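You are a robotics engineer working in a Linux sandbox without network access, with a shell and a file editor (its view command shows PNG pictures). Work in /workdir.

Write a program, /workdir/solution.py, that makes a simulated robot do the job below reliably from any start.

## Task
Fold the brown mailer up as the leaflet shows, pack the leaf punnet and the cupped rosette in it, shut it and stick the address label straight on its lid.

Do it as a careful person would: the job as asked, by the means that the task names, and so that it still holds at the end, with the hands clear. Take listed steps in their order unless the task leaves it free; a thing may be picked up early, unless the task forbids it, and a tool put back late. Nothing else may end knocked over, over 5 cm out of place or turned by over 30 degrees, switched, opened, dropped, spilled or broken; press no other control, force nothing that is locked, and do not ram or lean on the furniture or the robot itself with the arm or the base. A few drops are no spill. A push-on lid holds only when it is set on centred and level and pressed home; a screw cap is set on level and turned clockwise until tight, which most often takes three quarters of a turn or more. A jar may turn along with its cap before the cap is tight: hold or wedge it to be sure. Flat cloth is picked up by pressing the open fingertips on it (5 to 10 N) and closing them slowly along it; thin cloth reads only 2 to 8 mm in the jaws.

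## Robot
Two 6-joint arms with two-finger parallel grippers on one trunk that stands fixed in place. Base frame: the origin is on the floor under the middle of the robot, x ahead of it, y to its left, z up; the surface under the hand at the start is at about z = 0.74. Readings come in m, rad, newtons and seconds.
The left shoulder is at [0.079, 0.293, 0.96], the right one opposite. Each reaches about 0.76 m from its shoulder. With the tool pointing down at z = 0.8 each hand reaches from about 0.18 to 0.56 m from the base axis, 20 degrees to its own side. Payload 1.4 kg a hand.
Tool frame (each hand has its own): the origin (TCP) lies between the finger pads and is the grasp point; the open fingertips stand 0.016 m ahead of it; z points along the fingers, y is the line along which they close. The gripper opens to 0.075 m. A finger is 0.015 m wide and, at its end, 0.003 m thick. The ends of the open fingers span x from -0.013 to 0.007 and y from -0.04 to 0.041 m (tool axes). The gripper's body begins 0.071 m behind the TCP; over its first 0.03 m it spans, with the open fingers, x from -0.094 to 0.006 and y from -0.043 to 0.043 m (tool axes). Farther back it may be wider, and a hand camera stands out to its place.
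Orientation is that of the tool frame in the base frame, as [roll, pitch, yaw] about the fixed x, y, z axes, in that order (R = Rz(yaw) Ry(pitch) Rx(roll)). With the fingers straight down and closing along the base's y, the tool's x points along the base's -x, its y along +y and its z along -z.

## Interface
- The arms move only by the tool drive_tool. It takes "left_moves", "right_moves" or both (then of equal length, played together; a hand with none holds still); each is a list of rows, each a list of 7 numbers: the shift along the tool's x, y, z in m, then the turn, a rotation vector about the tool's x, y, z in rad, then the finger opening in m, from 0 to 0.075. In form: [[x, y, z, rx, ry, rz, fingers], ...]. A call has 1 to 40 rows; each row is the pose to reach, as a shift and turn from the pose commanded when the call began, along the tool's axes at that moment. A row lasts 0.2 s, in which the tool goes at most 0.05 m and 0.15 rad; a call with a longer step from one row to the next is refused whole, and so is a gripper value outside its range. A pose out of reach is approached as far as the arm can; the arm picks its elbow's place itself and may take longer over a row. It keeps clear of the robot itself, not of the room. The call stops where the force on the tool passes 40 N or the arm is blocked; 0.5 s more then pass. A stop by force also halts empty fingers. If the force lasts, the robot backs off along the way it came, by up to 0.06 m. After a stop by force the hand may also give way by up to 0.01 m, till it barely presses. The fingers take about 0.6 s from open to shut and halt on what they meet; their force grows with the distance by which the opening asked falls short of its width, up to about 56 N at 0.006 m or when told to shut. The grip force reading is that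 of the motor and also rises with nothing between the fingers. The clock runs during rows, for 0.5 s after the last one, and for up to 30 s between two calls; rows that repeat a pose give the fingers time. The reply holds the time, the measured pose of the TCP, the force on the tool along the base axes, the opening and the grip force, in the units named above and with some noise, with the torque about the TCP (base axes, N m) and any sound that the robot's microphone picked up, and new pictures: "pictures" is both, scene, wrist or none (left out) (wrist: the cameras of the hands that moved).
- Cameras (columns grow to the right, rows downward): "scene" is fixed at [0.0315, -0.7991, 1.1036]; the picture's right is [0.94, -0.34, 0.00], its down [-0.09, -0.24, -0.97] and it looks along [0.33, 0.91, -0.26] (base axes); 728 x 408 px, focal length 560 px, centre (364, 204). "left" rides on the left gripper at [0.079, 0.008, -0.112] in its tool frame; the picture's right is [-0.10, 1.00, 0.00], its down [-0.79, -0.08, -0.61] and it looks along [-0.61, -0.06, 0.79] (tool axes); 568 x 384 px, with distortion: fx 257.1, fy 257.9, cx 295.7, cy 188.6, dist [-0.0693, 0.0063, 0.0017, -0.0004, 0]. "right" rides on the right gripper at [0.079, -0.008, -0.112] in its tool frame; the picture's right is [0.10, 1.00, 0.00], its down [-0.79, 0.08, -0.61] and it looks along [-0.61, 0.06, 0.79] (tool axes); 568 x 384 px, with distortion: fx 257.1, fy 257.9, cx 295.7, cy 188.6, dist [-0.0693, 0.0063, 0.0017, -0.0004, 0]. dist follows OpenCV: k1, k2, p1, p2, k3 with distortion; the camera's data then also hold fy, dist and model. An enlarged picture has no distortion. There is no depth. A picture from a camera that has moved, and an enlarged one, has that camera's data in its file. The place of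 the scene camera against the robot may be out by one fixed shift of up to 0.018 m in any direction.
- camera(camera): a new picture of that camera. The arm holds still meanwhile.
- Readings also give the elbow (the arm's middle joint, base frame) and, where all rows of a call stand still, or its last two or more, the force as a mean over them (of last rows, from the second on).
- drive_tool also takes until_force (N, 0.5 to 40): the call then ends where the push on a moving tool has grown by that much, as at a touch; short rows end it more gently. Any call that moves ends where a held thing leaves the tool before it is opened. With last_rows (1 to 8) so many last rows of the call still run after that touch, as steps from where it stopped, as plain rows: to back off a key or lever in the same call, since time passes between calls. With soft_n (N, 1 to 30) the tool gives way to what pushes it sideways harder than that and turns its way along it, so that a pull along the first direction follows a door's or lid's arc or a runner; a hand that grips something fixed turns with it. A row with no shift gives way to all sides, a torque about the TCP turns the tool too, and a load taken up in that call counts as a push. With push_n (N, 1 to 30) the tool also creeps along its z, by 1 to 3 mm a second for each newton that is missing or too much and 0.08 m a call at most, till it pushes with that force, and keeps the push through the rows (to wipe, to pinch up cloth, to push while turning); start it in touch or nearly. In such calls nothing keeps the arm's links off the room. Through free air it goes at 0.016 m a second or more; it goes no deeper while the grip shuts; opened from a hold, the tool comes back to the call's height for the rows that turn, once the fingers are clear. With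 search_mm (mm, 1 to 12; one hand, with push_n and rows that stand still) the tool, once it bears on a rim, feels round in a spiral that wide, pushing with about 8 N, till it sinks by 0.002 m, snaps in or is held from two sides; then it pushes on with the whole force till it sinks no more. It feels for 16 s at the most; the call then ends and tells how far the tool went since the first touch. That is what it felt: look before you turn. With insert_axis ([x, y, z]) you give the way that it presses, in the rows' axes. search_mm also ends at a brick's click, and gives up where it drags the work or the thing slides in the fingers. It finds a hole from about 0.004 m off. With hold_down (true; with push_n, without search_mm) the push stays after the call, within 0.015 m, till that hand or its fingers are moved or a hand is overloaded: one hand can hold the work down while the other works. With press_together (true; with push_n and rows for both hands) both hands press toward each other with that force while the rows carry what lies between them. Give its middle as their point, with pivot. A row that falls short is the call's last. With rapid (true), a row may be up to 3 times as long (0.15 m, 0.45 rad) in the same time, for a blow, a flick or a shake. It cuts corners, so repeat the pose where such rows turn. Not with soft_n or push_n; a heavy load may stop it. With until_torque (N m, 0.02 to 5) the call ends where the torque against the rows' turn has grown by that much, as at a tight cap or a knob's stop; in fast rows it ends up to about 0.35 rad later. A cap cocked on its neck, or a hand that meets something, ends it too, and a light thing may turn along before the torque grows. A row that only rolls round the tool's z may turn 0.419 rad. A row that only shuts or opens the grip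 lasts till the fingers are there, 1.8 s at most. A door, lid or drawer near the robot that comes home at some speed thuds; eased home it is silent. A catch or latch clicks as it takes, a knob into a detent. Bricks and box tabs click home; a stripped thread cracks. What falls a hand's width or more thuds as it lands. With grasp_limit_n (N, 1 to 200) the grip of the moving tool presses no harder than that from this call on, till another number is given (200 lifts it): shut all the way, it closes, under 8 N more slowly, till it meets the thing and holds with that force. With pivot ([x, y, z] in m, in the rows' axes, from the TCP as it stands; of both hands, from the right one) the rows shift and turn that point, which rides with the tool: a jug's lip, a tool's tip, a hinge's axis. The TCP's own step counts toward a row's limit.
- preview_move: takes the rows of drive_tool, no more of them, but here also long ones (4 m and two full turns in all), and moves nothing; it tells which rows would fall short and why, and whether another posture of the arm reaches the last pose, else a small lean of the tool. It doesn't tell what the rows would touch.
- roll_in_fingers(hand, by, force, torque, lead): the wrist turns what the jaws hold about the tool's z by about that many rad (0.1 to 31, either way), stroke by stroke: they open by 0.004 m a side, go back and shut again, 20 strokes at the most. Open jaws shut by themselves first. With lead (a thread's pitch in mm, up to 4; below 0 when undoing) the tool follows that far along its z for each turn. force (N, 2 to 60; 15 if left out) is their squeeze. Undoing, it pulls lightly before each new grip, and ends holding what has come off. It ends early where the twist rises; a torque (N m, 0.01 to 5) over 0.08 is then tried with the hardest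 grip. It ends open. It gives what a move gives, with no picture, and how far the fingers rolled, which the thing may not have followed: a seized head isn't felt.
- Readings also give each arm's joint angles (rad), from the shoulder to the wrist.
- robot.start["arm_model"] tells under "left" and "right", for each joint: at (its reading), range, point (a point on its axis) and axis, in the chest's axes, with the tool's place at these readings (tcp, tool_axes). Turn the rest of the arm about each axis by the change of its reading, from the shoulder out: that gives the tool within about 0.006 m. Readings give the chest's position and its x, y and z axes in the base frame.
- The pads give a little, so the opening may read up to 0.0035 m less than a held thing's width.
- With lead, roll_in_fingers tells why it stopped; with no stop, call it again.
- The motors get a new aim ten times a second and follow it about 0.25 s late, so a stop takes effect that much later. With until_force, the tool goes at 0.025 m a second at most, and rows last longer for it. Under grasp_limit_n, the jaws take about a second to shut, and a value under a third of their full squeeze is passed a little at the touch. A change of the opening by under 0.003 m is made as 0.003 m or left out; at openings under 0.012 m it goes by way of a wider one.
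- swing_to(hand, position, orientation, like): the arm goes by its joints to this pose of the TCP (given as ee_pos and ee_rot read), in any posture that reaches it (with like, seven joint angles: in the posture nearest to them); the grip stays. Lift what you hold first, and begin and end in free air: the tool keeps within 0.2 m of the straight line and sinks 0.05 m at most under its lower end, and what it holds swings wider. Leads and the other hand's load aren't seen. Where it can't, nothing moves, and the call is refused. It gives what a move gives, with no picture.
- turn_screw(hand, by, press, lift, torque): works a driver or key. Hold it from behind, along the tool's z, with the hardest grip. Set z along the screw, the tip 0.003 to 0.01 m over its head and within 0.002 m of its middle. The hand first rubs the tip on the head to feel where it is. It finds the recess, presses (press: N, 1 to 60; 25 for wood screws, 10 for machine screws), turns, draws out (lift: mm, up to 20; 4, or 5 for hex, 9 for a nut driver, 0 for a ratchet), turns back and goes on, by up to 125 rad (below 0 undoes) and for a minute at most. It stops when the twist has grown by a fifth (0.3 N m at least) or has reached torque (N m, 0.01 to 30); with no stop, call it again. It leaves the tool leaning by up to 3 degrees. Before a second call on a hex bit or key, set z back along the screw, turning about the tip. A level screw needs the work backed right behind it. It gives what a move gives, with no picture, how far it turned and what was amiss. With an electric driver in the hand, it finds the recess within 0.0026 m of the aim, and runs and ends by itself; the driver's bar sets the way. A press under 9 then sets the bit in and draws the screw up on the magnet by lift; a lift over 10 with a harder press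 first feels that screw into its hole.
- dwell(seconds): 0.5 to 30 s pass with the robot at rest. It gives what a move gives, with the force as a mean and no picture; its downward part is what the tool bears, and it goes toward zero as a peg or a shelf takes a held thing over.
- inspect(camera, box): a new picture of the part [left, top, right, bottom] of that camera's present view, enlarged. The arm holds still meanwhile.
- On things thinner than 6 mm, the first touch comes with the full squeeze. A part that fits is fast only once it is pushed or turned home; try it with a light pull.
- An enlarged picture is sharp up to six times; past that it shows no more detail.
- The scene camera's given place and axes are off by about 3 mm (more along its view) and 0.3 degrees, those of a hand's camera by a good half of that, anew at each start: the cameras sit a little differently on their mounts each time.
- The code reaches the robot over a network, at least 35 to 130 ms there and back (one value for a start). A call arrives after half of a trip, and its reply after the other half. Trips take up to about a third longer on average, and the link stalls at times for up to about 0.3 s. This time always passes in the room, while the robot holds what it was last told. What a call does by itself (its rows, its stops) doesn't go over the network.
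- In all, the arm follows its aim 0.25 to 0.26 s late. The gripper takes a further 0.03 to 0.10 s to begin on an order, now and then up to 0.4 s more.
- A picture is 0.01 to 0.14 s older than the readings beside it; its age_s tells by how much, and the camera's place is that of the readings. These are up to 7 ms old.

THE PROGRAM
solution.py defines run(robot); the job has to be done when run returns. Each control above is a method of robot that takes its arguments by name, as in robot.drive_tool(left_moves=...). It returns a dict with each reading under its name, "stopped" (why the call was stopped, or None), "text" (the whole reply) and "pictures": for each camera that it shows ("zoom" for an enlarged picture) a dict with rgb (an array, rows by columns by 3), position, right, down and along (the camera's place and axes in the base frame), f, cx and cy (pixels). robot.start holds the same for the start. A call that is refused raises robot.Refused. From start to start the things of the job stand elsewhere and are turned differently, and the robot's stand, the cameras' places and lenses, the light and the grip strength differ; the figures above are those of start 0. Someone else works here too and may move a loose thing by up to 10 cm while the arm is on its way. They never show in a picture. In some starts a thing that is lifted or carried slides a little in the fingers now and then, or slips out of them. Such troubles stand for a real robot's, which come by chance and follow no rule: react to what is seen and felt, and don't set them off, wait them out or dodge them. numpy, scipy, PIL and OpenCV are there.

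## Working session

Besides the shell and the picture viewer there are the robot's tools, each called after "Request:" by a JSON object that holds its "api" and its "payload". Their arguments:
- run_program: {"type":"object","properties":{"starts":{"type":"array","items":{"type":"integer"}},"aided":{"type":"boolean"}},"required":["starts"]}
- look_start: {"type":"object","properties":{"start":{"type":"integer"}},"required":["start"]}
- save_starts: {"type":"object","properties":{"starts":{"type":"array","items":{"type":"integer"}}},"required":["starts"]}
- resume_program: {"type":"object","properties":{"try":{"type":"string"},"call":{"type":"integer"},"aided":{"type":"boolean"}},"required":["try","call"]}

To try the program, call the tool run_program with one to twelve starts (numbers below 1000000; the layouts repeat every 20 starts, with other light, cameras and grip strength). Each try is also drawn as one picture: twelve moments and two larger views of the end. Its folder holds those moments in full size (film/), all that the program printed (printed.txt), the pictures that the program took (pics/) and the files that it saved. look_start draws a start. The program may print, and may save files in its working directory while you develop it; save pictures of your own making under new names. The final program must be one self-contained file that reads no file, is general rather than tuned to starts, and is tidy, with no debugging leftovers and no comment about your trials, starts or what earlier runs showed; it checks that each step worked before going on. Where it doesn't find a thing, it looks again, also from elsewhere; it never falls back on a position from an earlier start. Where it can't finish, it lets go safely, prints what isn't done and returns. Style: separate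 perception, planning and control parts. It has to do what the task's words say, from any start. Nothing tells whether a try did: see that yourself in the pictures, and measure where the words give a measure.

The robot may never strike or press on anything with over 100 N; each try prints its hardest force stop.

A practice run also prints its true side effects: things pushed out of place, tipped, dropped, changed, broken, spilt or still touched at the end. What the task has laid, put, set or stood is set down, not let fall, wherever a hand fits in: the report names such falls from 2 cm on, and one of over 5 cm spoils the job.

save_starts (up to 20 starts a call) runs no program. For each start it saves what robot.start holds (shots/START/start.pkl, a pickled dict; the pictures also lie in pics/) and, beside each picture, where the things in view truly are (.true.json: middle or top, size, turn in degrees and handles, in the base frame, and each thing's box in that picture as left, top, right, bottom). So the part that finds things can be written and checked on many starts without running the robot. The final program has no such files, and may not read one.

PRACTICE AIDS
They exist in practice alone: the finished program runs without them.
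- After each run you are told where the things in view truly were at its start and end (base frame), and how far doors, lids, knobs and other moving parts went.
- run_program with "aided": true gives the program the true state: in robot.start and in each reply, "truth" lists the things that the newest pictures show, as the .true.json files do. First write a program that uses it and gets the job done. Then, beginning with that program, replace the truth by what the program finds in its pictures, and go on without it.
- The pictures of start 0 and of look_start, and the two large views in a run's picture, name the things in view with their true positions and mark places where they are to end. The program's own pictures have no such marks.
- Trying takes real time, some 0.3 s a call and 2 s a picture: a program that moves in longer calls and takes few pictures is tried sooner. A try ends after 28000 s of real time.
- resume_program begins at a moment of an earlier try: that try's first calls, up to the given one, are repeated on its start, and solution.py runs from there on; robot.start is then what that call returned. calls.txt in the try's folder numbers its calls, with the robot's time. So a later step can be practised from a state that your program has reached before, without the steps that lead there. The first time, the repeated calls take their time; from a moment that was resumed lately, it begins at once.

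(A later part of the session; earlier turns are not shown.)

Request:
{"api": "run_program", "payload": {"starts": [72,73,74,75,76,77,78,79,80,81,82,83]}}

```text
start 72: the simulator could not run this start; take another

start 73: the program ran to its end; ended at 2332 s after 721 calls; force stops 0; side effects: none; picture: runs/126_start73/film.png
truly, at the start (base frame, m): brown mailer middle [0.354, 0.104, 0.741], turned -87.0 degrees; leaf punnet middle [0.504, 0.366, 0.76], turned 53.0 degrees; brown mailer inside top [0.358, 0.105, 0.743], turned -87.0 degrees; cupped rosette middle [0.424, 0.427, 0.763], turned 53.0 degrees; address label middle [0.445, -0.249, 0.815], turned -119.0 degrees; brown mailer right front ear middle [0.281, -0.001, 0.741], turned to -0.0 degrees (shut 90.0, open 0.0); brown mailer right wall top middle [0.363, -0.045, 0.741], turned to -0.0 degrees (shut 90.0, open 0.0); brown mailer right outer wall middle [0.361, -0.01, 0.741], turned to -0.0 degrees (shut 90.0, open 0.0); brown mailer right inner wall middle [0.365, -0.079, 0.741], turned to -0.0 degrees (shut 90.0, open 0.0); brown mailer front wall middle [0.274, 0.1, 0.741], turned to 0.0 degrees (shut 90.0, open 0.0); brown mailer right back ear middle [0.439, 0.008, 0.741], turned to 0.0 degrees (shut 90.0, open 0.0); brown mailer back wall middle [0.434, 0.109, 0.741], turned to -0.0 degrees (shut 90.0, open 0.0); brown mailer left front ear middle [0.269, 0.201, 0.741], turned to -0.0 degrees (shut 90.0, open 0.0); brown mailer right lid wing middle [0.518, 0.019, 0.741], turned to 0.0 degrees (shut 90.0, open 0.0); small brown potting board middle [0.464, 0.396, 0.746], turned 53.0 degrees; brown mailer left outer wall middle [0.347, 0.219, 0.741],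 turned to -0.0 degrees (shut 90.0, open 0.0)
truly, at the end (base frame, m): brown mailer middle [0.413, 0.007, 0.741], turned -109.0 degrees; leaf punnet middle [0.405, -0.021, 0.751], turned -19.0 degrees; cupped rosette middle [0.434, 0.042, 0.754], turned 13.0 degrees; address label middle [0.405, -0.018, 0.804], turned -109.0 degrees; label feeder middle [0.486, -0.271, 0.777], turned -119.0 degrees; small brown potting board middle [0.464, 0.396, 0.746], turned 53.0 degrees; brown mailer right wall top middle [0.386, -0.068, 0.805], turned to 88.5 degrees (shut 90.0, open 0.0); brown mailer left wall top middle [0.439, 0.083, 0.804], turned to 94.5 degrees (shut 90.0, open 0.0); brown mailer left front ear middle [0.413, 0.092, 0.772], turned to 89.4 degrees (shut 90.0, open 0.0); brown mailer right outer wall middle [0.385, -0.072, 0.773], turned to 89.6 degrees (shut 90.0, open 0.0); brown mailer left outer wall middle [0.441, 0.086, 0.773], turned to 89.6 degrees (shut 90.0, open 0.0); brown mailer right inner wall middle [0.388, -0.065, 0.774], turned to 90.8 degrees (shut 90.0, open 0.0); brown mailer right lid wing middle [0.391, -0.06, 0.779], turned to 92.5 degrees (shut 90.0, open 0.0); brown mailer left inner wall middle [0.438, 0.079, 0.773], turned to 84.9 degrees (shut 90.0, open 0.0); brown mailer left lid wing middle [0.438, 0.073, 0.779], turned to 93.6 degrees (shut 90.0, open 0.0); brown mailer right front ear middle [0.36, -0.059, 0.772], turned to 89.4 degrees (shut 90.0, open 0.0)
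truly, parts that move: brown mailer right front ear turns from 90 (shut) to 0 (open) degrees: -0 at the start, -1.5 to 159.3 on the way, 89.4 at the end; brown mailer right wall top turns from 90 (shut) to 0 (open) degrees: -0 at the start, -0.9 to 99 on the way, 88.5 at the end; brown mailer right outer wall turns from 90 (shut) to 0 (open) degrees: -0 at the start, -0 to 90.5 on the way, 89.6 at the end; brown mailer right inner wall turns from 90 (shut) to 0 (open) degrees: -0 at the start, -0.7 to 111 on the way, 90.8 at the end; brown mailer front wall turns from 90 (shut) to 0 (open) degrees: 0 at the start, 0 to 97.3 on the way, 89.2 at the end; brown mailer right back ear turns from 90 (shut) to 0 (open) degrees: 0 at the start, -25.2 to 158.3 on the way, 89.4 at the end; brown mailer back wall turns from 90 (shut) to 0 (open) degrees: -0 at the start, -0 to 147 on the way, 91.2 at the end; brown mailer left front ear turns from 90 (shut) to 0 (open) degrees: -0 at the start, -3.2 to 161.2 on the way, 89.4 at the end
done sticking the label on

start 74: the program ran to its end; ended at 2324 s after 740 calls; force stops 0; side effects: none; picture: runs/126_start74/film.png
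truly, at the start (base frame, m): brown mailer middle [0.237, 0.1, 0.741], turned -102.0 degrees; leaf punnet middle [0.42, 0.359, 0.76], turned 9.0 degrees; brown mailer inside top [0.24, 0.099, 0.743], turned -102.0 degrees; cupped rosette middle [0.405, 0.458, 0.763], turned 9.0 degrees; address label middle [0.33, -0.282, 0.815], turned -123.0 degrees; brown mailer left inner wall middle [0.275, 0.279, 0.741], turned to -0.0 degrees (shut 90.0, open 0.0); brown mailer right back ear middle [0.292, -0.016, 0.741], turned to 0.0 degrees (shut 90.0, open 0.0); brown mailer left wall top middle [0.268, 0.246, 0.741], turned to -0.0 degrees (shut 90.0, open 0.0); brown mailer right outer wall middle [0.212, -0.013, 0.741], turned to -0.0 degrees (shut 90.0, open 0.0); brown mailer left outer wall middle [0.261, 0.212, 0.741], turned to -0.0 degrees (shut 90.0, open 0.0); brown mailer right wall top middle [0.205, -0.047, 0.741], turned to -0.0 degrees (shut 90.0, open 0.0); brown mailer back wall middle [0.315, 0.083, 0.741], turned to -0.0 degrees (shut 90.0, open 0.0); brown mailer right lid wing middle [0.372, -0.027, 0.741], turned to 0.0 degrees (shut 90.0, open 0.0); brown mailer right inner wall middle [0.198, -0.08, 0.741], turned to -0.0 degrees (shut 90.0, open 0.0); brown mailer left front ear middle [0.181, 0.215, 0.741], turned to -0.0 degrees (shut 90.0, open 0.0); brown mailer left back ear middle [0.335, 0.182, 0.741], turned to 0.0 degrees (shut 90.0, open 0.0)
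truly, at the end (base frame, m): brown mailer middle [0.393, -0.002, 0.741], turned -102.0 degrees; leaf punnet middle [0.392, -0.026, 0.751], turned -11.0 degrees; cupped rosette middle [0.408, 0.033, 0.754], turned 63.0 degrees; address label middle [0.387, -0.027, 0.804], turned -102.0 degrees; label feeder middle [0.37, -0.308, 0.777], turned -123.0 degrees; small brown potting board middle [0.411, 0.41, 0.746], turned 8.0 degrees; brown mailer right wall top middle [0.376, -0.08, 0.805], turned to 89.7 degrees (shut 90.0, open 0.0); brown mailer left wall top middle [0.41, 0.077, 0.805], turned to 87.9 degrees (shut 90.0, open 0.0); brown mailer right outer wall middle [0.376, -0.083, 0.773], turned to 89.6 degrees (shut 90.0, open 0.0); brown mailer right back ear middle [0.403, -0.085, 0.771], turned to 89.4 degrees (shut 90.0, open 0.0); brown mailer left front ear middle [0.382, 0.083, 0.772], turned to 89.4 degrees (shut 90.0, open 0.0); brown mailer right inner wall middle [0.377, -0.076, 0.774], turned to 89.7 degrees (shut 90.0, open 0.0); brown mailer right lid wing middle [0.38, -0.072, 0.779], turned to 92.2 degrees (shut 90.0, open 0.0); brown mailer right front ear middle [0.349, -0.074, 0.772], turned to 89.4 degrees (shut 90.0, open 0.0); brown mailer left outer wall middle [0.41, 0.08, 0.773], turned to 89.6 degrees (shut 90.0, open 0.0); brown mailer left inner wall middle [0.409, 0.073, 0.774], turned to 91.5 degrees (shut 90.0, open 0.0)
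truly, parts that move: brown mailer left inner wall turns from 90 (shut) to 0 (open) degrees: -0 at the start, -0 to 111 on the way, 91.5 at the end; brown mailer right back ear turns from 90 (shut) to 0 (open) degrees: 0 at the start, -27.8 to 157.3 on the way, 89.4 at the end; brown mailer left wall top turns from 90 (shut) to 0 (open) degrees: -0 at the start, -0 to 99.1 on the way, 87.9 at the end; brown mailer right outer wall turns from 90 (shut) to 0 (open) degrees: -0 at the start, -1.1 to 90.5 on the way, 89.6 at the end; brown mailer left outer wall turns from 90 (shut) to 0 (open) degrees: -0 at the start, -0 to 90.5 on the way, 89.6 at the end; brown mailer right wall top turns from 90 (shut) to 0 (open) degrees: -0 at the start, -0.4 to 99.4 on the way, 89.7 at the end; brown mailer back wall turns from 90 (shut) to 0 (open) degrees: -0 at the start, -0 to 148.2 on the way, 91.2 at the end; brown mailer right lid wing turns from 90 (shut) to 0 (open) degrees: 0 at the start, 0 to 154.4 on the way, 92.2 at the end
done sticking the label on

start 75: the program ran to its end; ended at 2565 s after 828 calls; force stops 0; side effects: none; picture: runs/126_start75/film.png
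truly, at the start (base frame, m): brown mailer middle [0.374, -0.067, 0.741], turned -73.0 degrees; leaf punnet middle [0.522, 0.281, 0.76], turned 178.0 degrees; brown mailer inside top [0.378, -0.066, 0.743], turned -73.0 degrees; cupped rosette middle [0.518, 0.181, 0.763], turned 178.0 degrees; address label middle [0.427, -0.359, 0.815], turned -126.0 degrees; brown mailer left inner wall middle [0.321, 0.109, 0.741], turned to -0.0 degrees (shut 90.0, open 0.0); brown mailer right front ear middle [0.328, -0.187, 0.741], turned to -0.0 degrees (shut 90.0, open 0.0); brown mailer left wall top middle [0.33, 0.076, 0.741], turned to -0.0 degrees (shut 90.0, open 0.0); brown mailer right outer wall middle [0.408, -0.177, 0.741], turned to -0.0 degrees (shut 90.0, open 0.0); brown mailer left outer wall middle [0.341, 0.043, 0.741], turned to -0.0 degrees (shut 90.0, open 0.0); brown mailer right wall top middle [0.418, -0.211, 0.741], turned to -0.0 degrees (shut 90.0, open 0.0); brown mailer left front ear middle [0.269, 0.007, 0.741], turned to -0.0 degrees (shut 90.0, open 0.0); brown mailer right inner wall middle [0.428, -0.243, 0.741], turned to -0.0 degrees (shut 90.0, open 0.0); brown mailer front wall middle [0.297, -0.091, 0.741], turned to 0.0 degrees (shut 90.0, open 0.0); brown mailer left back ear middle [0.42, 0.053, 0.741], turned to 0.0 degrees (shut 90.0, open 0.0); brown mailer right back ear middle [0.479, -0.141, 0.741], turned to 0.0 degrees (shut 90.0, open 0.0)
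truly, at the end (base frame, m): brown mailer middle [0.362, 0.003, 0.741], turned -107.0 degrees; leaf punnet middle [0.357, -0.023, 0.751], turned 164.0 degrees; brown mailer inside top [0.366, 0.002, 0.743], turned -107.0 degrees; cupped rosette middle [0.379, 0.037, 0.754], turned -113.0 degrees; address label middle [0.358, -0.024, 0.804], turned -107.0 degrees; label feeder middle [0.465, -0.386, 0.777], turned -126.0 degrees; small brown potting board middle [0.52, 0.231, 0.746], turned 178.0 degrees; brown mailer left wall top middle [0.385, 0.08, 0.805], turned to 85.1 degrees (shut 90.0, open 0.0); brown mailer right wall top middle [0.339, -0.074, 0.804], turned to 93.9 degrees (shut 90.0, open 0.0); brown mailer left front ear middle [0.358, 0.087, 0.772], turned to 89.4 degrees (shut 90.0, open 0.0); brown mailer left outer wall middle [0.386, 0.083, 0.773], turned to 89.6 degrees (shut 90.0, open 0.0); brown mailer right back ear middle [0.365, -0.082, 0.771], turned to 89.4 degrees (shut 90.0, open 0.0); brown mailer right outer wall middle [0.338, -0.077, 0.773], turned to 89.6 degrees (shut 90.0, open 0.0); brown mailer left inner wall middle [0.384, 0.076, 0.774], turned to 94.3 degrees (shut 90.0, open 0.0); brown mailer left lid wing middle [0.384, 0.071, 0.779], turned to 91.3 degrees (shut 90.0, open 0.0); brown mailer right lid wing middle [0.343, -0.066, 0.779], turned to 92.4 degrees (shut 90.0, open 0.0)
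truly, parts that move: brown mailer left inner wall turns from 90 (shut) to 0 (open) degrees: -0 at the start, -0 to 111.7 on the way, 94.3 at the end; brown mailer right front ear turns from 90 (shut) to 0 (open) degrees: -0 at the start, -1.7 to 158.6 on the way, 89.4 at the end; brown mailer left wall top turns from 90 (shut) to 0 (open) degrees: -0 at the start, -0.3 to 90.3 on the way, 85.1 at the end; brown mailer right outer wall turns from 90 (shut) to 0 (open) degrees: -0 at the start, -0 to 90.4 on the way, 89.6 at the end; brown mailer left outer wall turns from 90 (shut) to 0 (open) degrees: -0 at the start, -0 to 91 on the way, 89.6 at the end; brown mailer right wall top turns from 90 (shut) to 0 (open) degrees: -0 at the start, -0.1 to 99.4 on the way, 93.9 at the end; brown mailer left front ear turns from 90 (shut) to 0 (open) degrees: -0 at the start, -7.3 to 158.8 on the way, 89.4 at the end; brown mailer right inner wall turns from 90 (shut) to 0 (open) degrees: -0 at the start, -0 to 99.6 on the way, 85.4 at the end
packing the punnet: the punnet is no longer there; looking again
shutting the lid: the left hand has no room for its next stroke; looking again
done sticking the label on

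start 76: the program ran to its end; ended at 2764 s after 895 calls; force stops 0; side effects: none; picture: runs/126_start76/film.png
truly, at the start (base frame, m): brown mailer middle [0.291, -0.104, 0.741], turned -85.0 degrees; leaf punnet middle [0.411, 0.218, 0.76], turned -26.0 degrees; brown mailer inside top [0.295, -0.103, 0.743], turned -85.0 degrees; cupped rosette middle [0.454, 0.308, 0.763], turned -26.0 degrees; address label middle [0.336, -0.424, 0.815], turned -81.0 degrees; brown mailer right back ear middle [0.379, -0.197, 0.741], turned to 0.0 degrees (shut 90.0, open 0.0); brown mailer left inner wall middle [0.274, 0.079, 0.741], turned to -0.0 degrees (shut 90.0, open 0.0); brown mailer right wall top middle [0.305, -0.253, 0.741], turned to -0.0 degrees (shut 90.0, open 0.0); brown mailer right inner wall middle [0.308, -0.287, 0.741], turned to -0.0 degrees (shut 90.0, open 0.0); brown mailer right outer wall middle [0.302, -0.218, 0.741], turned to -0.0 degrees (shut 90.0, open 0.0); brown mailer left wall top middle [0.277, 0.045, 0.741], turned to -0.0 degrees (shut 90.0, open 0.0); brown mailer right lid wing middle [0.458, -0.183, 0.741], turned to 0.0 degrees (shut 90.0, open 0.0); label feeder middle [0.382, -0.416, 0.777], turned -81.0 degrees; brown mailer left outer wall middle [0.28, 0.011, 0.741], turned to -0.0 degrees (shut 90.0, open 0.0); brown mailer left back ear middle [0.36, 0.005, 0.741], turned to 0.0 degrees (shut 90.0, open 0.0); brown mailer back wall middle [0.371, -0.096, 0.741], turned to -0.0 degrees (shut 90.0, open 0.0)
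truly, at the end (base frame, m): brown mailer middle [0.343, -0.019, 0.741], turned -74.0 degrees; leaf punnet middle [0.349, -0.043, 0.751], turned 14.0 degrees; cupped rosette middle [0.342, 0.018, 0.754], turned 51.0 degrees; address label middle [0.336, -0.424, 0.815], turned -81.0 degrees; label feeder middle [0.382, -0.416, 0.777], turned -81.0 degrees; small brown potting board middle [0.446, 0.287, 0.746], turned -31.0 degrees; brown mailer right wall top middle [0.365, -0.096, 0.805], turned to 84.7 degrees (shut 90.0, open 0.0); brown mailer right front ear middle [0.339, -0.103, 0.772], turned to 89.4 degrees (shut 90.0, open 0.0); brown mailer right outer wall middle [0.366, -0.099, 0.773], turned to 89.6 degrees (shut 90.0, open 0.0); brown mailer right inner wall middle [0.364, -0.092, 0.774], turned to 94.6 degrees (shut 90.0, open 0.0); brown mailer right lid wing middle [0.365, -0.087, 0.779], turned to 89.3 degrees (shut 90.0, open 0.0); brown mailer left wall top middle [0.321, 0.058, 0.805], turned to 88.4 degrees (shut 90.0, open 0.0); brown mailer left back ear middle [0.346, 0.066, 0.771], turned to 89.4 degrees (shut 90.0, open 0.0); brown mailer left outer wall middle [0.32, 0.062, 0.773], turned to 89.6 degrees (shut 90.0, open 0.0); brown mailer lid middle [0.343, -0.019, 0.802], turned to 91.5 degrees (shut 90.0, open 0.0); brown mailer left inner wall middle [0.322, 0.055, 0.774], turned to 91.0 degrees (shut 90.0, open 0.0)
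truly, parts that move: brown mailer right back ear turns from 90 (shut) to 0 (open) degrees: 0 at the start, -27.7 to 156.8 on the way, 89.4 at the end; brown mailer left inner wall turns from 90 (shut) to 0 (open) degrees: -0 at the start, -0.9 to 109.6 on the way, 91 at the end; brown mailer right wall top turns from 90 (shut) to 0 (open) degrees: -0 at the start, -0.4 to 99.3 on the way, 84.7 at the end; brown mailer right inner wall turns from 90 (shut) to 0 (open) degrees: -0 at the start, -0 to 111.4 on the way, 94.6 at the end; brown mailer right outer wall turns from 90 (shut) to 0 (open) degrees: -0 at the start, -0 to 90.5 on the way, 89.6 at the end; brown mailer left wall top turns from 90 (shut) to 0 (open) degrees: -0 at the start, -1 to 98.2 on the way, 88.4 at the end; brown mailer right lid wing turns from 90 (shut) to 0 (open) degrees: 0 at the start, 0 to 149.7 on the way, 89.3 at the end; brown mailer left outer wall turns from 90 (shut) to 0 (open) degrees: -0 at the start, -0 to 90.7 on the way, 89.6 at the end
the front fold: the mailer could not be dragged to where there is room; looking again
the left back ear fold: the front wall is not between the fingers; looking again
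packing the rosette: a move was stopped: stopped in row 11 (left hand): the held thing left the tool; the commanded pose is now the measured one; looking again
packing the punnet: a move was stopped: stopped in row 11 (left hand): the held thing left the tool; the commanded pose is now the measured one; looking again
the label: the hands cannot both reach the mailer to drag it; looking again
the label: the hands cannot both reach the mailer to drag it; looking again
the label: the hands cannot both reach the mailer to drag it; looking again
the label: the hands cannot both reach the mailer to drag it; looking again
the label: the hands cannot both reach the mailer to drag it; looking again
the label: the hands cannot both reach the mailer to drag it; looking again
FAILED in sticking the label on Trouble('the label did not work')

start 77: the program ran to its end; ended at 2417 s after 767 calls; force stops 1, the hardest at 40 N; side effects: none; picture: runs/126_start77/film.png
truly, at the start (base frame, m): brown mailer middle [0.401, -0.072, 0.741], turned -105.0 degrees; leaf punnet middle [0.43, 0.344, 0.76], turned -99.0 degrees; brown mailer inside top [0.405, -0.073, 0.743], turned -105.0 degrees; cupped rosette middle [0.528, 0.327, 0.763], turned -99.0 degrees; address label middle [0.436, -0.326, 0.815], turned -116.0 degrees; brown mailer right front ear middle [0.298, -0.15, 0.741], turned to -0.0 degrees (shut 90.0, open 0.0); brown mailer front wall middle [0.323, -0.052, 0.741], turned to 0.0 degrees (shut 90.0, open 0.0); brown mailer right outer wall middle [0.371, -0.184, 0.741], turned to -0.0 degrees (shut 90.0, open 0.0); brown mailer right wall top middle [0.363, -0.217, 0.741], turned to -0.0 degrees (shut 90.0, open 0.0); brown mailer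 right inner wall middle [0.354, -0.25, 0.741], turned to -0.0 degrees (shut 90.0, open 0.0); brown mailer left front ear middle [0.35, 0.046, 0.741], turned to -0.0 degrees (shut 90.0, open 0.0); brown mailer right back ear middle [0.451, -0.191, 0.741], turned to 0.0 degrees (shut 90.0, open 0.0); brown mailer back wall middle [0.479, -0.093, 0.741], turned to -0.0 degrees (shut 90.0, open 0.0); brown mailer left outer wall middle [0.43, 0.039, 0.741], turned to -0.0 degrees (shut 90.0, open 0.0); brown mailer left wall top middle [0.439, 0.072, 0.741], turned to -0.0 degrees (shut 90.0, open 0.0); brown mailer left back ear middle [0.503, 0.005, 0.741], turned to 0.0 degrees (shut 90.0, open 0.0)
truly, at the end (base frame, m): leaf punnet middle [0.384, -0.026, 0.751], turned 168.0 degrees; cupped rosette middle [0.4, 0.038, 0.754], turned 168.0 degrees; address label middle [0.383, -0.025, 0.804], turned -103.0 degrees; label feeder middle [0.478, -0.346, 0.777], turned -116.0 degrees; small brown potting board middle [0.479, 0.336, 0.746], turned -99.0 degrees; brown mailer left wall top middle [0.403, 0.08, 0.804], turned to 93.6 degrees (shut 90.0, open 0.0); brown mailer right wall top middle [0.369, -0.076, 0.804], turned to 90.8 degrees (shut 90.0, open 0.0); brown mailer left front ear middle [0.376, 0.086, 0.772], turned to 89.4 degrees (shut 90.0, open 0.0); brown mailer left outer wall middle [0.404, 0.084, 0.773], turned to 89.6 degrees (shut 90.0, open 0.0); brown mailer right outer wall middle [0.369, -0.08, 0.773], turned to 89.6 degrees (shut 90.0, open 0.0); brown mailer left inner wall middle [0.403, 0.077, 0.773], turned to 85.7 degrees (shut 90.0, open 0.0); brown mailer right back ear middle [0.396, -0.082, 0.771], turned to 89.4 degrees (shut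 90.0, open 0.0); brown mailer left lid wing middle [0.403, 0.07, 0.779], turned to 95.2 degrees (shut 90.0, open 0.0); brown mailer right inner wall middle [0.37, -0.073, 0.774], turned to 88.5 degrees (shut 90.0, open 0.0); brown mailer right lid wing middle [0.373, -0.068, 0.779], turned to 91.5 degrees (shut 90.0, open 0.0); brown mailer right front ear middle [0.342, -0.07, 0.772], turned to 89.4 degrees (shut 90.0, open 0.0)
truly, parts that move: brown mailer right front ear turns from 90 (shut) to 0 (open) degrees: -0 at the start, -5.9 to 161.3 on the way, 89.4 at the end; brown mailer front wall turns from 90 (shut) to 0 (open) degrees: 0 at the start, 0 to 97.6 on the way, 89.2 at the end; brown mailer right outer wall turns from 90 (shut) to 0 (open) degrees: -0 at the start, -0.3 to 90.6 on the way, 89.6 at the end; brown mailer right wall top turns from 90 (shut) to 0 (open) degrees: -0 at the start, -0.4 to 98.8 on the way, 90.8 at the end; brown mailer right inner wall turns from 90 (shut) to 0 (open) degrees: -0 at the start, -0 to 109.7 on the way, 88.5 at the end; brown mailer left front ear turns from 90 (shut) to 0 (open) degrees: -0 at the start, -1.3 to 156.7 on the way, 89.4 at the end; brown mailer right back ear turns from 90 (shut) to 0 (open) degrees: 0 at the start, -23.7 to 158.4 on the way, 89.4 at the end; brown mailer back wall turns from 90 (shut) to 0 (open) degrees: -0 at the start, -0 to 146.5 on the way, 91.2 at the end
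the right back ear fold: a move was stopped: stopped in row 12 (left hand): the force on the tool passed its limit at 40 N (the readings are from after the stop); the commanded pose is now the measured one; looking again
done sticking the label on

start 78: the program ran to its end; ended at 2380 s after 741 calls; force stops 0; side effects: none; picture: runs/126_start78/film.png
truly, at the start (base frame, m): brown mailer middle [0.255, 0.098, 0.741], turned -87.0 degrees; leaf punnet middle [0.408, 0.406, 0.76], turned 63.0 degrees; brown mailer inside top [0.259, 0.098, 0.743], turned -87.0 degrees; cupped rosette middle [0.319, 0.451, 0.763], turned 63.0 degrees; address label middle [0.303, -0.256, 0.815], turned -101.0 degrees; brown mailer right outer wall middle [0.26, -0.017, 0.741], turned to -0.0 degrees (shut 90.0, open 0.0); brown mailer right wall top middle [0.262, -0.052, 0.741], turned to -0.0 degrees (shut 90.0, open 0.0); brown mailer right back ear middle [0.338, 0.0, 0.741], turned to 0.0 degrees (shut 90.0, open 0.0); brown mailer right front ear middle [0.181, -0.007, 0.741], turned to -0.0 degrees (shut 90.0, open 0.0); brown mailer right inner wall middle [0.263, -0.086, 0.741], turned to -0.0 degrees (shut 90.0, open 0.0); brown mailer back wall middle [0.336, 0.101, 0.741], turned to -0.0 degrees (shut 90.0, open 0.0); small brown potting board middle [0.363, 0.428, 0.746], turned 63.0 degrees; brown mailer front wall middle [0.175, 0.094, 0.741], turned to 0.0 degrees (shut 90.0, open 0.0); brown mailer right lid wing middle [0.418, 0.01, 0.741], turned to 0.0 degrees (shut 90.0, open 0.0); brown mailer left inner wall middle [0.247, 0.281, 0.741], turned to -0.0 degrees (shut 90.0, open 0.0); brown mailer lid middle [0.414, 0.105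, 0.741], turned to -0.0 degrees (shut 90.0, open 0.0)
truly, at the end (base frame, m): brown mailer middle [0.381, 0.003, 0.741], turned -95.0 degrees; leaf punnet middle [0.408, 0.406, 0.76], turned 63.0 degrees; brown mailer inside top [0.385, 0.003, 0.743], turned -95.0 degrees; cupped rosette middle [0.373, 0.299, 0.752], turned -129.0 degrees; address label middle [0.303, -0.256, 0.815], turned -101.0 degrees; label feeder middle [0.349, -0.265, 0.777], turned -101.0 degrees; small brown potting board middle [0.363, 0.428, 0.746], turned 63.0 degrees; brown mailer right lid wing middle [0.423, -0.096, 0.851], turned to 0.1 degrees (shut 90.0, open 0.0); brown mailer left lid wing middle [0.441, 0.092, 0.851], turned to -1.0 degrees (shut 90.0, open 0.0); brown mailer right wall top middle [0.373, -0.077, 0.804], turned to 94.7 degrees (shut 90.0, open 0.0); brown mailer left wall top middle [0.388, 0.083, 0.804], turned to 94.1 degrees (shut 90.0, open 0.0); brown mailer right outer wall middle [0.373, -0.08, 0.773], turned to 89.6 degrees (shut 90.0, open 0.0); brown mailer left outer wall middle [0.389, 0.086, 0.773], turned to 89.6 degrees (shut 90.0, open 0.0); brown mailer right inner wall middle [0.374, -0.073, 0.773], turned to 84.6 degrees (shut 90.0, open 0.0); brown mailer left inner wall middle [0.388, 0.079, 0.773], turned to 85.2 degrees (shut 90.0, open 0.0); brown mailer tuck flap middle [0.434, -0.002, 0.927], turned to 0.2 degrees (shut 90.0, open 0.0)
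truly, parts that move: brown mailer right outer wall turns from 90 (shut) to 0 (open) degrees: -0 at the start, -0.1 to 90.5 on the way, 89.6 at the end; brown mailer right wall top turns from 90 (shut) to 0 (open) degrees: -0 at the start, -0.3 to 99.3 on the way, 94.7 at the end; brown mailer right back ear turns from 90 (shut) to 0 (open) degrees: 0 at the start, -30.5 to 156.3 on the way, 89.4 at the end; brown mailer right front ear turns from 90 (shut) to 0 (open) degrees: -0 at the start, -6.7 to 161.2 on the way, 89.4 at the end; brown mailer right inner wall turns from 90 (shut) to 0 (open) degrees: -0 at the start, -0 to 110.7 on the way, 84.6 at the end; brown mailer back wall turns from 90 (shut) to 0 (open) degrees: -0 at the start, -0 to 148.9 on the way, 89.5 at the end; brown mailer front wall turns from 90 (shut) to 0 (open) degrees: 0 at the start, 0 to 99.6 on the way, 89.8 at the end; brown mailer right lid wing turns from 90 (shut) to 0 (open) degrees: 0 at the start, 0 to 0.1 on the way, 0.1 at the end
packing the rosette: the rosette is no longer there; looking again
packing the rosette: the rosette has slipped; looking again
packing the rosette: the rosette was not found; looking again
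packing the rosette: the rosette was not found; looking again
packing the rosette: the rosette was not found; looking again
packing the rosette: the rosette was not found; looking again
FAILED in packing Trouble('packing the rosette did not work')

start 79: the program ran to its end; ended at 2526 s after 818 calls; force stops 0; side effects: none; picture: runs/126_start79/film.png
truly, at the start (base frame, m): brown mailer middle [0.342, -0.13, 0.741], turned -58.0 degrees; leaf punnet middle [0.397, 0.168, 0.76], turned 30.0 degrees; brown mailer inside top [0.345, -0.128, 0.743], turned -58.0 degrees; cupped rosette middle [0.346, 0.254, 0.763], turned 30.0 degrees; address label middle [0.412, -0.417, 0.815], turned -115.0 degrees; brown mailer right front ear middle [0.329, -0.258, 0.741], turned to -0.0 degrees (shut 90.0, open 0.0); brown mailer right outer wall middle [0.403, -0.227, 0.741], turned to -0.0 degrees (shut 90.0, open 0.0); brown mailer front wall middle [0.274, -0.173, 0.741], turned to 0.0 degrees (shut 90.0, open 0.0); brown mailer right wall top middle [0.421, -0.257, 0.741], turned to -0.0 degrees (shut 90.0, open 0.0); brown mailer right back ear middle [0.462, -0.173, 0.741], turned to 0.0 degrees (shut 90.0, open 0.0); brown mailer back wall middle [0.41, -0.087, 0.741], turned to -0.0 degrees (shut 90.0, open 0.0); brown mailer right inner wall middle [0.44, -0.285, 0.741], turned to -0.0 degrees (shut 90.0, open 0.0); brown mailer left inner wall middle [0.244, 0.026, 0.741], turned to -0.0 degrees (shut 90.0, open 0.0); brown mailer left wall top middle [0.262, -0.003, 0.741], turned to -0.0 degrees (shut 90.0, open 0.0); brown mailer left front ear middle [0.221, -0.086, 0.741], turned to -0.0 degrees (shut 90.0, open 0.0); brown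 mailer left outer wall middle [0.28, -0.032, 0.741], turned to -0.0 degrees (shut 90.0, open 0.0)
truly, at the end (base frame, m): brown mailer middle [0.385, -0.009, 0.741], turned -103.0 degrees; leaf punnet middle [0.379, -0.048, 0.751], turned -16.0 degrees; cupped rosette middle [0.398, 0.029, 0.754], turned 104.0 degrees; address label middle [0.383, -0.034, 0.804], turned -104.0 degrees; label feeder middle [0.455, -0.437, 0.777], turned -116.0 degrees; small brown potting board middle [0.372, 0.212, 0.746], turned 30.0 degrees; brown mailer right wall top middle [0.367, -0.087, 0.805], turned to 89.6 degrees (shut 90.0, open 0.0); brown mailer left wall top middle [0.403, 0.069, 0.805], turned to 84.8 degrees (shut 90.0, open 0.0); brown mailer right outer wall middle [0.366, -0.09, 0.773], turned to 89.6 degrees (shut 90.0, open 0.0); brown mailer right inner wall middle [0.368, -0.083, 0.774], turned to 89.7 degrees (shut 90.0, open 0.0); brown mailer right lid wing middle [0.371, -0.078, 0.779], turned to 94.7 degrees (shut 90.0, open 0.0); brown mailer right front ear middle [0.34, -0.081, 0.772], turned to 89.4 degrees (shut 90.0, open 0.0); brown mailer left front ear middle [0.376, 0.075, 0.772], turned to 89.4 degrees (shut 90.0, open 0.0); brown mailer left outer wall middle [0.404, 0.072, 0.773], turned to 89.6 degrees (shut 90.0, open 0.0); brown mailer left inner wall middle [0.403, 0.065, 0.774], turned to 94.6 degrees (shut 90.0, open 0.0); brown mailer left lid wing middle [0.403, 0.06, 0.779], turned to 92.8 degrees (shut 90.0, open 0.0)
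truly, parts that move: brown mailer right front ear turns from 90 (shut) to 0 (open) degrees: -0 at the start, -5.9 to 160.6 on the way, 89.4 at the end; brown mailer right outer wall turns from 90 (shut) to 0 (open) degrees: -0 at the start, -0.1 to 90.5 on the way, 89.6 at the end; brown mailer front wall turns from 90 (shut) to 0 (open) degrees: 0 at the start, 0 to 96.7 on the way, 89.2 at the end; brown mailer right wall top turns from 90 (shut) to 0 (open) degrees: -0 at the start, -0.1 to 99.2 on the way, 89.6 at the end; brown mailer right back ear turns from 90 (shut) to 0 (open) degrees: 0 at the start, -19.6 to 160.4 on the way, 89.4 at the end; brown mailer back wall turns from 90 (shut) to 0 (open) degrees: -0 at the start, -0 to 145 on the way, 91.2 at the end; brown mailer right inner wall turns from 90 (shut) to 0 (open) degrees: -0 at the start, -0 to 98.9 on the way, 89.7 at the end; brown mailer left inner wall turns from 90 (shut) to 0 (open) degrees: -0 at the start, -0 to 109.4 on the way, 94.6 at the end
the back fold: the mailer is not where it was expected; looking again
done sticking the label on

start 80: the program ran to its end; ended at 2371 s after 726 calls; force stops 0; side effects: none; picture: runs/126_start80/film.png
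truly, at the start (base frame, m): brown mailer middle [0.26, -0.028, 0.741], turned -127.0 degrees; leaf punnet middle [0.474, 0.295, 0.76], turned 32.0 degrees; brown mailer inside top [0.263, -0.03, 0.743], turned -127.0 degrees; cupped rosette middle [0.421, 0.38, 0.763], turned 32.0 degrees; address label middle [0.339, -0.344, 0.815], turned -90.0 degrees; brown mailer left front ear middle [0.258, 0.101, 0.741], turned to -0.0 degrees (shut 90.0, open 0.0); brown mailer left wall top middle [0.35, 0.092, 0.741], turned to -0.0 degrees (shut 90.0, open 0.0); brown mailer left inner wall middle [0.371, 0.119, 0.741], turned to -0.0 degrees (shut 90.0, open 0.0); brown mailer left outer wall middle [0.329, 0.064, 0.741], turned to -0.0 degrees (shut 90.0, open 0.0); brown mailer left back ear middle [0.384, 0.005, 0.741], turned to 0.0 degrees (shut 90.0, open 0.0); brown mailer front wall middle [0.196, 0.02, 0.741], turned to 0.0 degrees (shut 90.0, open 0.0); brown mailer back wall middle [0.324, -0.077, 0.741], turned to -0.0 degrees (shut 90.0, open 0.0); brown mailer right back ear middle [0.262, -0.156, 0.741], turned to 0.0 degrees (shut 90.0, open 0.0); brown mailer right outer wall middle [0.19, -0.12, 0.741], turned to -0.0 degrees (shut 90.0, open 0.0); brown mailer right wall top middle [0.169, -0.147, 0.741], turned to -0.0 degrees (shut 90.0, open 0.0); brown mailer lid middle [0.387, -0.124, 0.741], turned to -0.0 degrees (shut 90.0, open 0.0)
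truly, at the end (base frame, m): leaf punnet middle [0.397, -0.05, 0.751], turned 12.0 degrees; cupped rosette middle [0.387, 0.014, 0.754], turned 58.0 degrees; address label middle [0.397, -0.051, 0.804], turned -79.0 degrees; label feeder middle [0.386, -0.343, 0.777], turned -90.0 degrees; small brown potting board middle [0.447, 0.337, 0.746], turned 32.0 degrees; brown mailer right wall top middle [0.404, -0.102, 0.805], turned to 89.2 degrees (shut 90.0, open 0.0); brown mailer right front ear middle [0.377, -0.107, 0.772], turned to 89.5 degrees (shut 90.0, open 0.0); brown mailer right outer wall middle [0.405, -0.105, 0.773], turned to 89.6 degrees (shut 90.0, open 0.0); brown mailer right inner wall middle [0.403, -0.098, 0.774], turned to 90.1 degrees (shut 90.0, open 0.0); brown mailer right lid wing middle [0.404, -0.091, 0.779], turned to 95.8 degrees (shut 90.0, open 0.0); brown mailer left wall top middle [0.37, 0.055, 0.804], turned to 93.4 degrees (shut 90.0, open 0.0); brown mailer left outer wall middle [0.369, 0.058, 0.773], turned to 89.6 degrees (shut 90.0, open 0.0); brown mailer left inner wall middle [0.371, 0.051, 0.773], turned to 85.9 degrees (shut 90.0, open 0.0); brown mailer left front ear middle [0.343, 0.049, 0.772], turned to 89.4 degrees (shut 90.0, open 0.0); brown mailer left lid wing middle [0.374, 0.045, 0.779], turned to 95.8 degrees (shut 90.0, open 0.0); brown mailer lid middle [0.387, -0.023, 0.802], turned to 91.5 degrees (shut 90.0, open 0.0)
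truly, parts that move: brown mailer left front ear turns from 90 (shut) to 0 (open) degrees: -0 at the start, -1.5 to 160.2 on the way, 89.4 at the end; brown mailer left wall top turns from 90 (shut) to 0 (open) degrees: -0 at the start, -0.1 to 99 on the way, 93.4 at the end; brown mailer left inner wall turns from 90 (shut) to 0 (open) degrees: -0 at the start, -0 to 110.4 on the way, 85.9 at the end; brown mailer left outer wall turns from 90 (shut) to 0 (open) degrees: -0 at the start, -0 to 90.6 on the way, 89.6 at the end; brown mailer left back ear turns from 90 (shut) to 0 (open) degrees: 0 at the start, -26.7 to 158.1 on the way, 89.4 at the end; brown mailer front wall turns from 90 (shut) to 0 (open) degrees: 0 at the start, 0 to 99 on the way, 89.2 at the end; brown mailer back wall turns from 90 (shut) to 0 (open) degrees: -0 at the start, -0 to 147.5 on the way, 91.2 at the end; brown mailer right back ear turns from 90 (shut) to 0 (open) degrees: 0 at the start, -26.7 to 161.3 on the way, 89.5 at the end
done sticking the label on

start 81: the program ran to its end; ended at 2312 s after 728 calls; force stops 0; side effects: none; picture: runs/126_start81/film.png
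truly, at the start (base frame, m): brown mailer middle [0.282, -0.097, 0.741], turned -84.0 degrees; leaf punnet middle [0.357, 0.23, 0.76], turned -59.0 degrees; brown mailer inside top [0.286, -0.096, 0.743], turned -84.0 degrees; cupped rosette middle [0.442, 0.282, 0.763], turned -59.0 degrees; address label middle [0.419, -0.427, 0.815], turned -106.0 degrees; brown mailer right outer wall middle [0.294, -0.211, 0.741], turned to -0.0 degrees (shut 90.0, open 0.0); brown mailer right wall top middle [0.298, -0.246, 0.741], turned to -0.0 degrees (shut 90.0, open 0.0); brown mailer right back ear middle [0.371, -0.189, 0.741], turned to 0.0 degrees (shut 90.0, open 0.0); brown mailer left inner wall middle [0.264, 0.086, 0.741], turned to -0.0 degrees (shut 90.0, open 0.0); brown mailer right inner wall middle [0.301, -0.28, 0.741], turned to -0.0 degrees (shut 90.0, open 0.0); brown mailer left wall top middle [0.267, 0.052, 0.741], turned to -0.0 degrees (shut 90.0, open 0.0); brown mailer left back ear middle [0.351, 0.012, 0.741], turned to 0.0 degrees (shut 90.0, open 0.0); brown mailer left outer wall middle [0.271, 0.018, 0.741], turned to -0.0 degrees (shut 90.0, open 0.0); brown mailer right front ear middle [0.214, -0.206, 0.741], turned to -0.0 degrees (shut 90.0, open 0.0); brown mailer left lid wing middle [0.431, 0.014, 0.741], turned to 0.0 degrees (shut 90.0, open 0.0); brown mailer right lid wing middle [0.45, -0.175, 0.741], turned to 0.0 degrees (shut 90.0, open 0.0)
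truly, at the end (base frame, m): brown mailer middle [0.382, 0.001, 0.741], turned -102.0 degrees; leaf punnet middle [0.381, -0.027, 0.751], turned -12.0 degrees; brown mailer inside top [0.386, 0.0, 0.743], turned -102.0 degrees; cupped rosette middle [0.397, 0.038, 0.754], turned -26.0 degrees; address label middle [0.378, -0.027, 0.804], turned -102.0 degrees; label feeder middle [0.465, -0.439, 0.777], turned -106.0 degrees; small brown potting board middle [0.4, 0.256, 0.746], turned -59.0 degrees; brown mailer right wall top middle [0.366, -0.078, 0.805], turned to 88.7 degrees (shut 90.0, open 0.0); brown mailer left wall top middle [0.399, 0.079, 0.804], turned to 93.5 degrees (shut 90.0, open 0.0); brown mailer right outer wall middle [0.365, -0.081, 0.773], turned to 89.6 degrees (shut 90.0, open 0.0); brown mailer left front ear middle [0.371, 0.085, 0.772], turned to 89.4 degrees (shut 90.0, open 0.0); brown mailer right lid wing middle [0.369, -0.07, 0.779], turned to 89.8 degrees (shut 90.0, open 0.0); brown mailer right inner wall middle [0.367, -0.074, 0.774], turned to 90.6 degrees (shut 90.0, open 0.0); brown mailer right front ear middle [0.338, -0.072, 0.772], turned to 89.4 degrees (shut 90.0, open 0.0); brown mailer left outer wall middle [0.399, 0.082, 0.773], turned to 89.6 degrees (shut 90.0, open 0.0); brown mailer left inner wall middle [0.398, 0.075, 0.773], turned to 85.8 degrees (shut 90.0, open 0.0)
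truly, parts that move: brown mailer right outer wall turns from 90 (shut) to 0 (open) degrees: -0 at the start, -0 to 90.5 on the way, 89.6 at the end; brown mailer right wall top turns from 90 (shut) to 0 (open) degrees: -0 at the start, -0 to 99.1 on the way, 88.7 at the end; brown mailer right back ear turns from 90 (shut) to 0 (open) degrees: 0 at the start, -26.1 to 160.5 on the way, 89.4 at the end; brown mailer left inner wall turns from 90 (shut) to 0 (open) degrees: -0 at the start, -0 to 110.5 on the way, 85.8 at the end; brown mailer right inner wall turns from 90 (shut) to 0 (open) degrees: -0 at the start, -0 to 110.9 on the way, 90.6 at the end; brown mailer left wall top turns from 90 (shut) to 0 (open) degrees: -0 at the start, -0.2 to 99.7 on the way, 93.5 at the end; brown mailer left back ear turns from 90 (shut) to 0 (open) degrees: 0 at the start, -26.1 to 156.9 on the way, 89.4 at the end; brown mailer left outer wall turns from 90 (shut) to 0 (open) degrees: -0 at the start, -0 to 90.4 on the way, 89.6 at the end
done sticking the label on

start 82: the simulator could not run this start; take another

start 83: the program ran to its end; ended at 2668 s after 782 calls; force stops 0; side effects: none; picture: runs/126_start83/film.png
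truly, at the start (base frame, m): brown mailer middle [0.401, -0.031, 0.741], turned -115.0 degrees; leaf punnet middle [0.506, 0.306, 0.76], turned 120.0 degrees; brown mailer inside top [0.405, -0.033, 0.743], turned -115.0 degrees; cupped rosette middle [0.419, 0.256, 0.763], turned 120.0 degrees; address label middle [0.467, -0.353, 0.815], turned -100.0 degrees; brown mailer right front ear middle [0.287, -0.09, 0.741], turned to -0.0 degrees (shut 90.0, open 0.0); brown mailer right outer wall middle [0.352, -0.136, 0.741], turned to -0.0 degrees (shut 90.0, open 0.0); brown mailer right wall top middle [0.337, -0.167, 0.741], turned to -0.0 degrees (shut 90.0, open 0.0); brown mailer front wall middle [0.329, 0.003, 0.741], turned to 0.0 degrees (shut 90.0, open 0.0); brown mailer right inner wall middle [0.323, -0.198, 0.741], turned to -0.0 degrees (shut 90.0, open 0.0); brown mailer left front ear middle [0.373, 0.094, 0.741], turned to -0.0 degrees (shut 90.0, open 0.0); brown mailer right back ear middle [0.43, -0.157, 0.741], turned to 0.0 degrees (shut 90.0, open 0.0); small brown potting board middle [0.463, 0.281, 0.746], turned 120.0 degrees; brown mailer back wall middle [0.474, -0.066, 0.741], turned to -0.0 degrees (shut 90.0, open 0.0); brown mailer left inner wall middle [0.479, 0.135, 0.741], turned to -0.0 degrees (shut 90.0, open 0.0); brown mailer left wall top middle [0.465, 0.104, 0.741], turned to -0.0 degrees (shut 90.0, open 0.0)
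truly, at the end (base frame, m): brown mailer middle [0.378, 0.014, 0.741], turned -99.0 degrees; leaf punnet middle [0.377, -0.015, 0.751], turned 171.0 degrees; cupped rosette middle [0.393, 0.048, 0.754], turned -167.0 degrees; address label middle [0.378, -0.011, 0.804], turned -100.0 degrees; label feeder middle [0.513, -0.361, 0.777], turned -100.0 degrees; small brown potting board middle [0.458, 0.296, 0.746], turned 113.0 degrees; brown mailer left wall top middle [0.391, 0.093, 0.804], turned to 93.3 degrees (shut 90.0, open 0.0); brown mailer right wall top middle [0.366, -0.066, 0.804], turned to 90.8 degrees (shut 90.0, open 0.0); brown mailer left front ear middle [0.363, 0.097, 0.772], turned to 89.4 degrees (shut 90.0, open 0.0); brown mailer left outer wall middle [0.392, 0.096, 0.773], turned to 89.6 degrees (shut 90.0, open 0.0); brown mailer left inner wall middle [0.39, 0.089, 0.773], turned to 86.0 degrees (shut 90.0, open 0.0); brown mailer left lid wing middle [0.391, 0.084, 0.779], turned to 91.8 degrees (shut 90.0, open 0.0); brown mailer right outer wall middle [0.365, -0.069, 0.773], turned to 89.6 degrees (shut 90.0, open 0.0); brown mailer right inner wall middle [0.366, -0.062, 0.774], turned to 88.6 degrees (shut 90.0, open 0.0); brown mailer right lid wing middle [0.369, -0.057, 0.779], turned to 91.1 degrees (shut 90.0, open 0.0); brown mailer right front ear middle [0.338, -0.061, 0.772], turned to 89.4 degrees (shut 90.0, open 0.0)
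truly, parts that move: brown mailer right front ear turns from 90 (shut) to 0 (open) degrees: -0 at the start, -5.9 to 156.4 on the way, 89.4 at the end; brown mailer right outer wall turns from 90 (shut) to 0 (open) degrees: -0 at the start, -0 to 90.5 on the way, 89.6 at the end; brown mailer right wall top turns from 90 (shut) to 0 (open) degrees: -0 at the start, -0.4 to 99.2 on the way, 90.8 at the end; brown mailer front wall turns from 90 (shut) to 0 (open) degrees: 0 at the start, 0 to 98.4 on the way, 89.2 at the end; brown mailer right inner wall turns from 90 (shut) to 0 (open) degrees: -0 at the start, -0 to 109.6 on the way, 88.6 at the end; brown mailer left front ear turns from 90 (shut) to 0 (open) degrees: -0 at the start, -1.3 to 160.1 on the way, 89.4 at the end; brown mailer right back ear turns from 90 (shut) to 0 (open) degrees: 0 at the start, -25.3 to 161.2 on the way, 89.4 at the end; brown mailer back wall turns from 90 (shut) to 0 (open) degrees: -0 at the start, -0 to 147.1 on the way, 91.2 at the end
the right wall: the right arm finds no free way; looking again
done sticking the label on
```

```bash
cd /workdir/dev; cat sm.sh; ./sm.sh 126_start78 'pack' 70 190
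```

```text
#!/bin/bash
# sm.sh run from-pattern [maxlines]
sed -n "/$2/,\$p" /workdir/runs/$1/dev.txt | grep -v '^     #' | grep -vE 'spring|left the tool|^  site|stroke on .* cost [0-9]\.[0-9] $|^$' | sed 's/ t=[0-9]*$//; s/^  //; s/ track / /; s/out of reach, approached as far as the arm can: row [0-9]*//' | sed -E "s/ (r|l)(fe|be|i|t)[+-]([0-9]|1[0-5])\b//g; s/ BAD//; s/stopped in row.*passed its limit/FORCE/; s/\(the readings.*//" | cut -c1-${4:-150} | head -${3:-40}
#428 pack 
#428 bring left (378 -0 -95)
#437 r2 s=0.53 F=90 B=90 (374 1 -1 -95.7) |    
#445 put_in rosette
#447 look rosette 0.03 r=0.56 (316 450 -168)
#450 l2 s=0.52 F=89 B=90 (376 2 -1 -95.7) |    
#452 look rosette 0.01 r=-0.01 (292 468 96)
TROUBLE the rosette is no longer there
#459 l2 s=0.51 F=90 B=90 (376 2 0 -95.7) |    
#463 put_in rosette
#465 look rosette 0.03 r=0.53 (359 441 24)
#468 l2 s=0.49 F=89 B=90 (377 2 0 -95.6) |    
#474 look rosette 0.01 r=0.46 (360 441 -112)
#483 l2 s=0.53 F=89 B=90 (377 3 -0 -95.8) |    
TROUBLE the rosette has slipped
#490 l2 s=0.51 F=90 B=90 (376 2 0 -95.9) |    
#494 put_in rosette
#496 look rosette 0.03 r=-0.01 (338 428 -76)
#498 look rosette 0.27 r=0.07 (366 310 -176)
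#500 look rosette 0.01 r=0.03 (375 299 26)
#502 look rosette 0.27 r=0.02 (401 398 59)
#504 look rosette 0.01 r=0.01 (405 399 73)
#506 look rosette 0.27 r=0.03 (362 -27 62)
#509 look rosette 0.01 r=-0.01 (348 -42 -96)
#512 look rosette 0.27 r=0.02 (399 396 57)
#514 look rosette 0.01 r=0.03 (404 398 52)
#516 look rosette 0.27 r=0.02 (399 399 162)
#518 look rosette 0.01 r=0.03 (404 398 -49)
#520 look rosette 0.27 r=0.13 (549 86 -124)
#524 look rosette 0.01 r=0.00 (555 76 -85)
#526 look rosette 0.27 r=0.02 (592 -156 173)
#529 look rosette 0.01 r=0.03 (600 -145 -15)
#531 look rosette 0.27 r=0.02 (277 -242 61)
#533 look rosette 0.01 r=0.06 (288 -242 -130)
#535 look rosette 0.27 r=0.02 (610 -2 -123)
#537 look rosette 0.01 r=0.02 (607 6 65)
#539 look rosette 0.27 r=0.01 (298 -220 -132)
#541 look rosette 0.01 r=0.03 (320 -225 -86)
#543 look rosette 0.27 r=0.06 (472 -165 -105)
#545 look rosette 0.01 r=0.02 (480 -155 -61)
TROUBLE the rosette was not found
#552 l2 s=0.51 F=90 B=90 (376 2 0 -95.7) |    
#556 put_in rosette
#558 look rosette 0.03 r=-0.01 (340 425 111)
#560 look rosette 0.27 r=0.06 (367 310 179)
#562 look rosette 0.01 r=0.03 (375 299 22)
#564 look rosette 0.27 r=0.03 (401 399 62)
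#566 look rosette 0.01 r=0.00 (405 399 71)
#568 look rosette 0.27 r=0.03 (375 -12 7)
#571 look rosette 0.01 r=-0.01 (353 -5 132)
#574 look rosette 0.27 r=0.01 (399 396 65)
#576 look rosette 0.01 r=0.03 (404 398 48)
#578 look rosette 0.27 r=0.02 (407 403 150)
#580 look rosette 0.01 r=0.02 (406 398 -177)
#582 look rosette 0.27 r=0.11 (464 -174 68)
#584 look rosette 0.01 r=0.02 (481 -155 -64)
#586 look rosette 0.27 r=0.02 (591 -158 170)
#588 look rosette 0.01 r=0.03 (600 -145 -20)
#590 look rosette 0.27 r=0.03 (272 -268 -5)
#592 look rosette 0.01 r=0.06 (282 -268 -64)
#594 look rosette 0.27 r=0.02 (611 -1 81)
#596 look rosette 0.01 r=0.02 (606 5 33)
#598 look rosette 0.27 r=0.01 (298 -223 -40)
#600 look rosette 0.01 r=0.03 (321 -223 -86)
#602 look rosette 0.27 r=0.11 (464 -173 -129)
#604 look rosette 0.01 r=0.02 (479 -156 -66)
TROUBLE the rosette was not found
#615 l2 s=0.50 F=90 B=90 (376 2 0 -95.6) |    
#619 put_in rosette
#621 look rosette 0.03 r=-0.01 (340 425 117)
```

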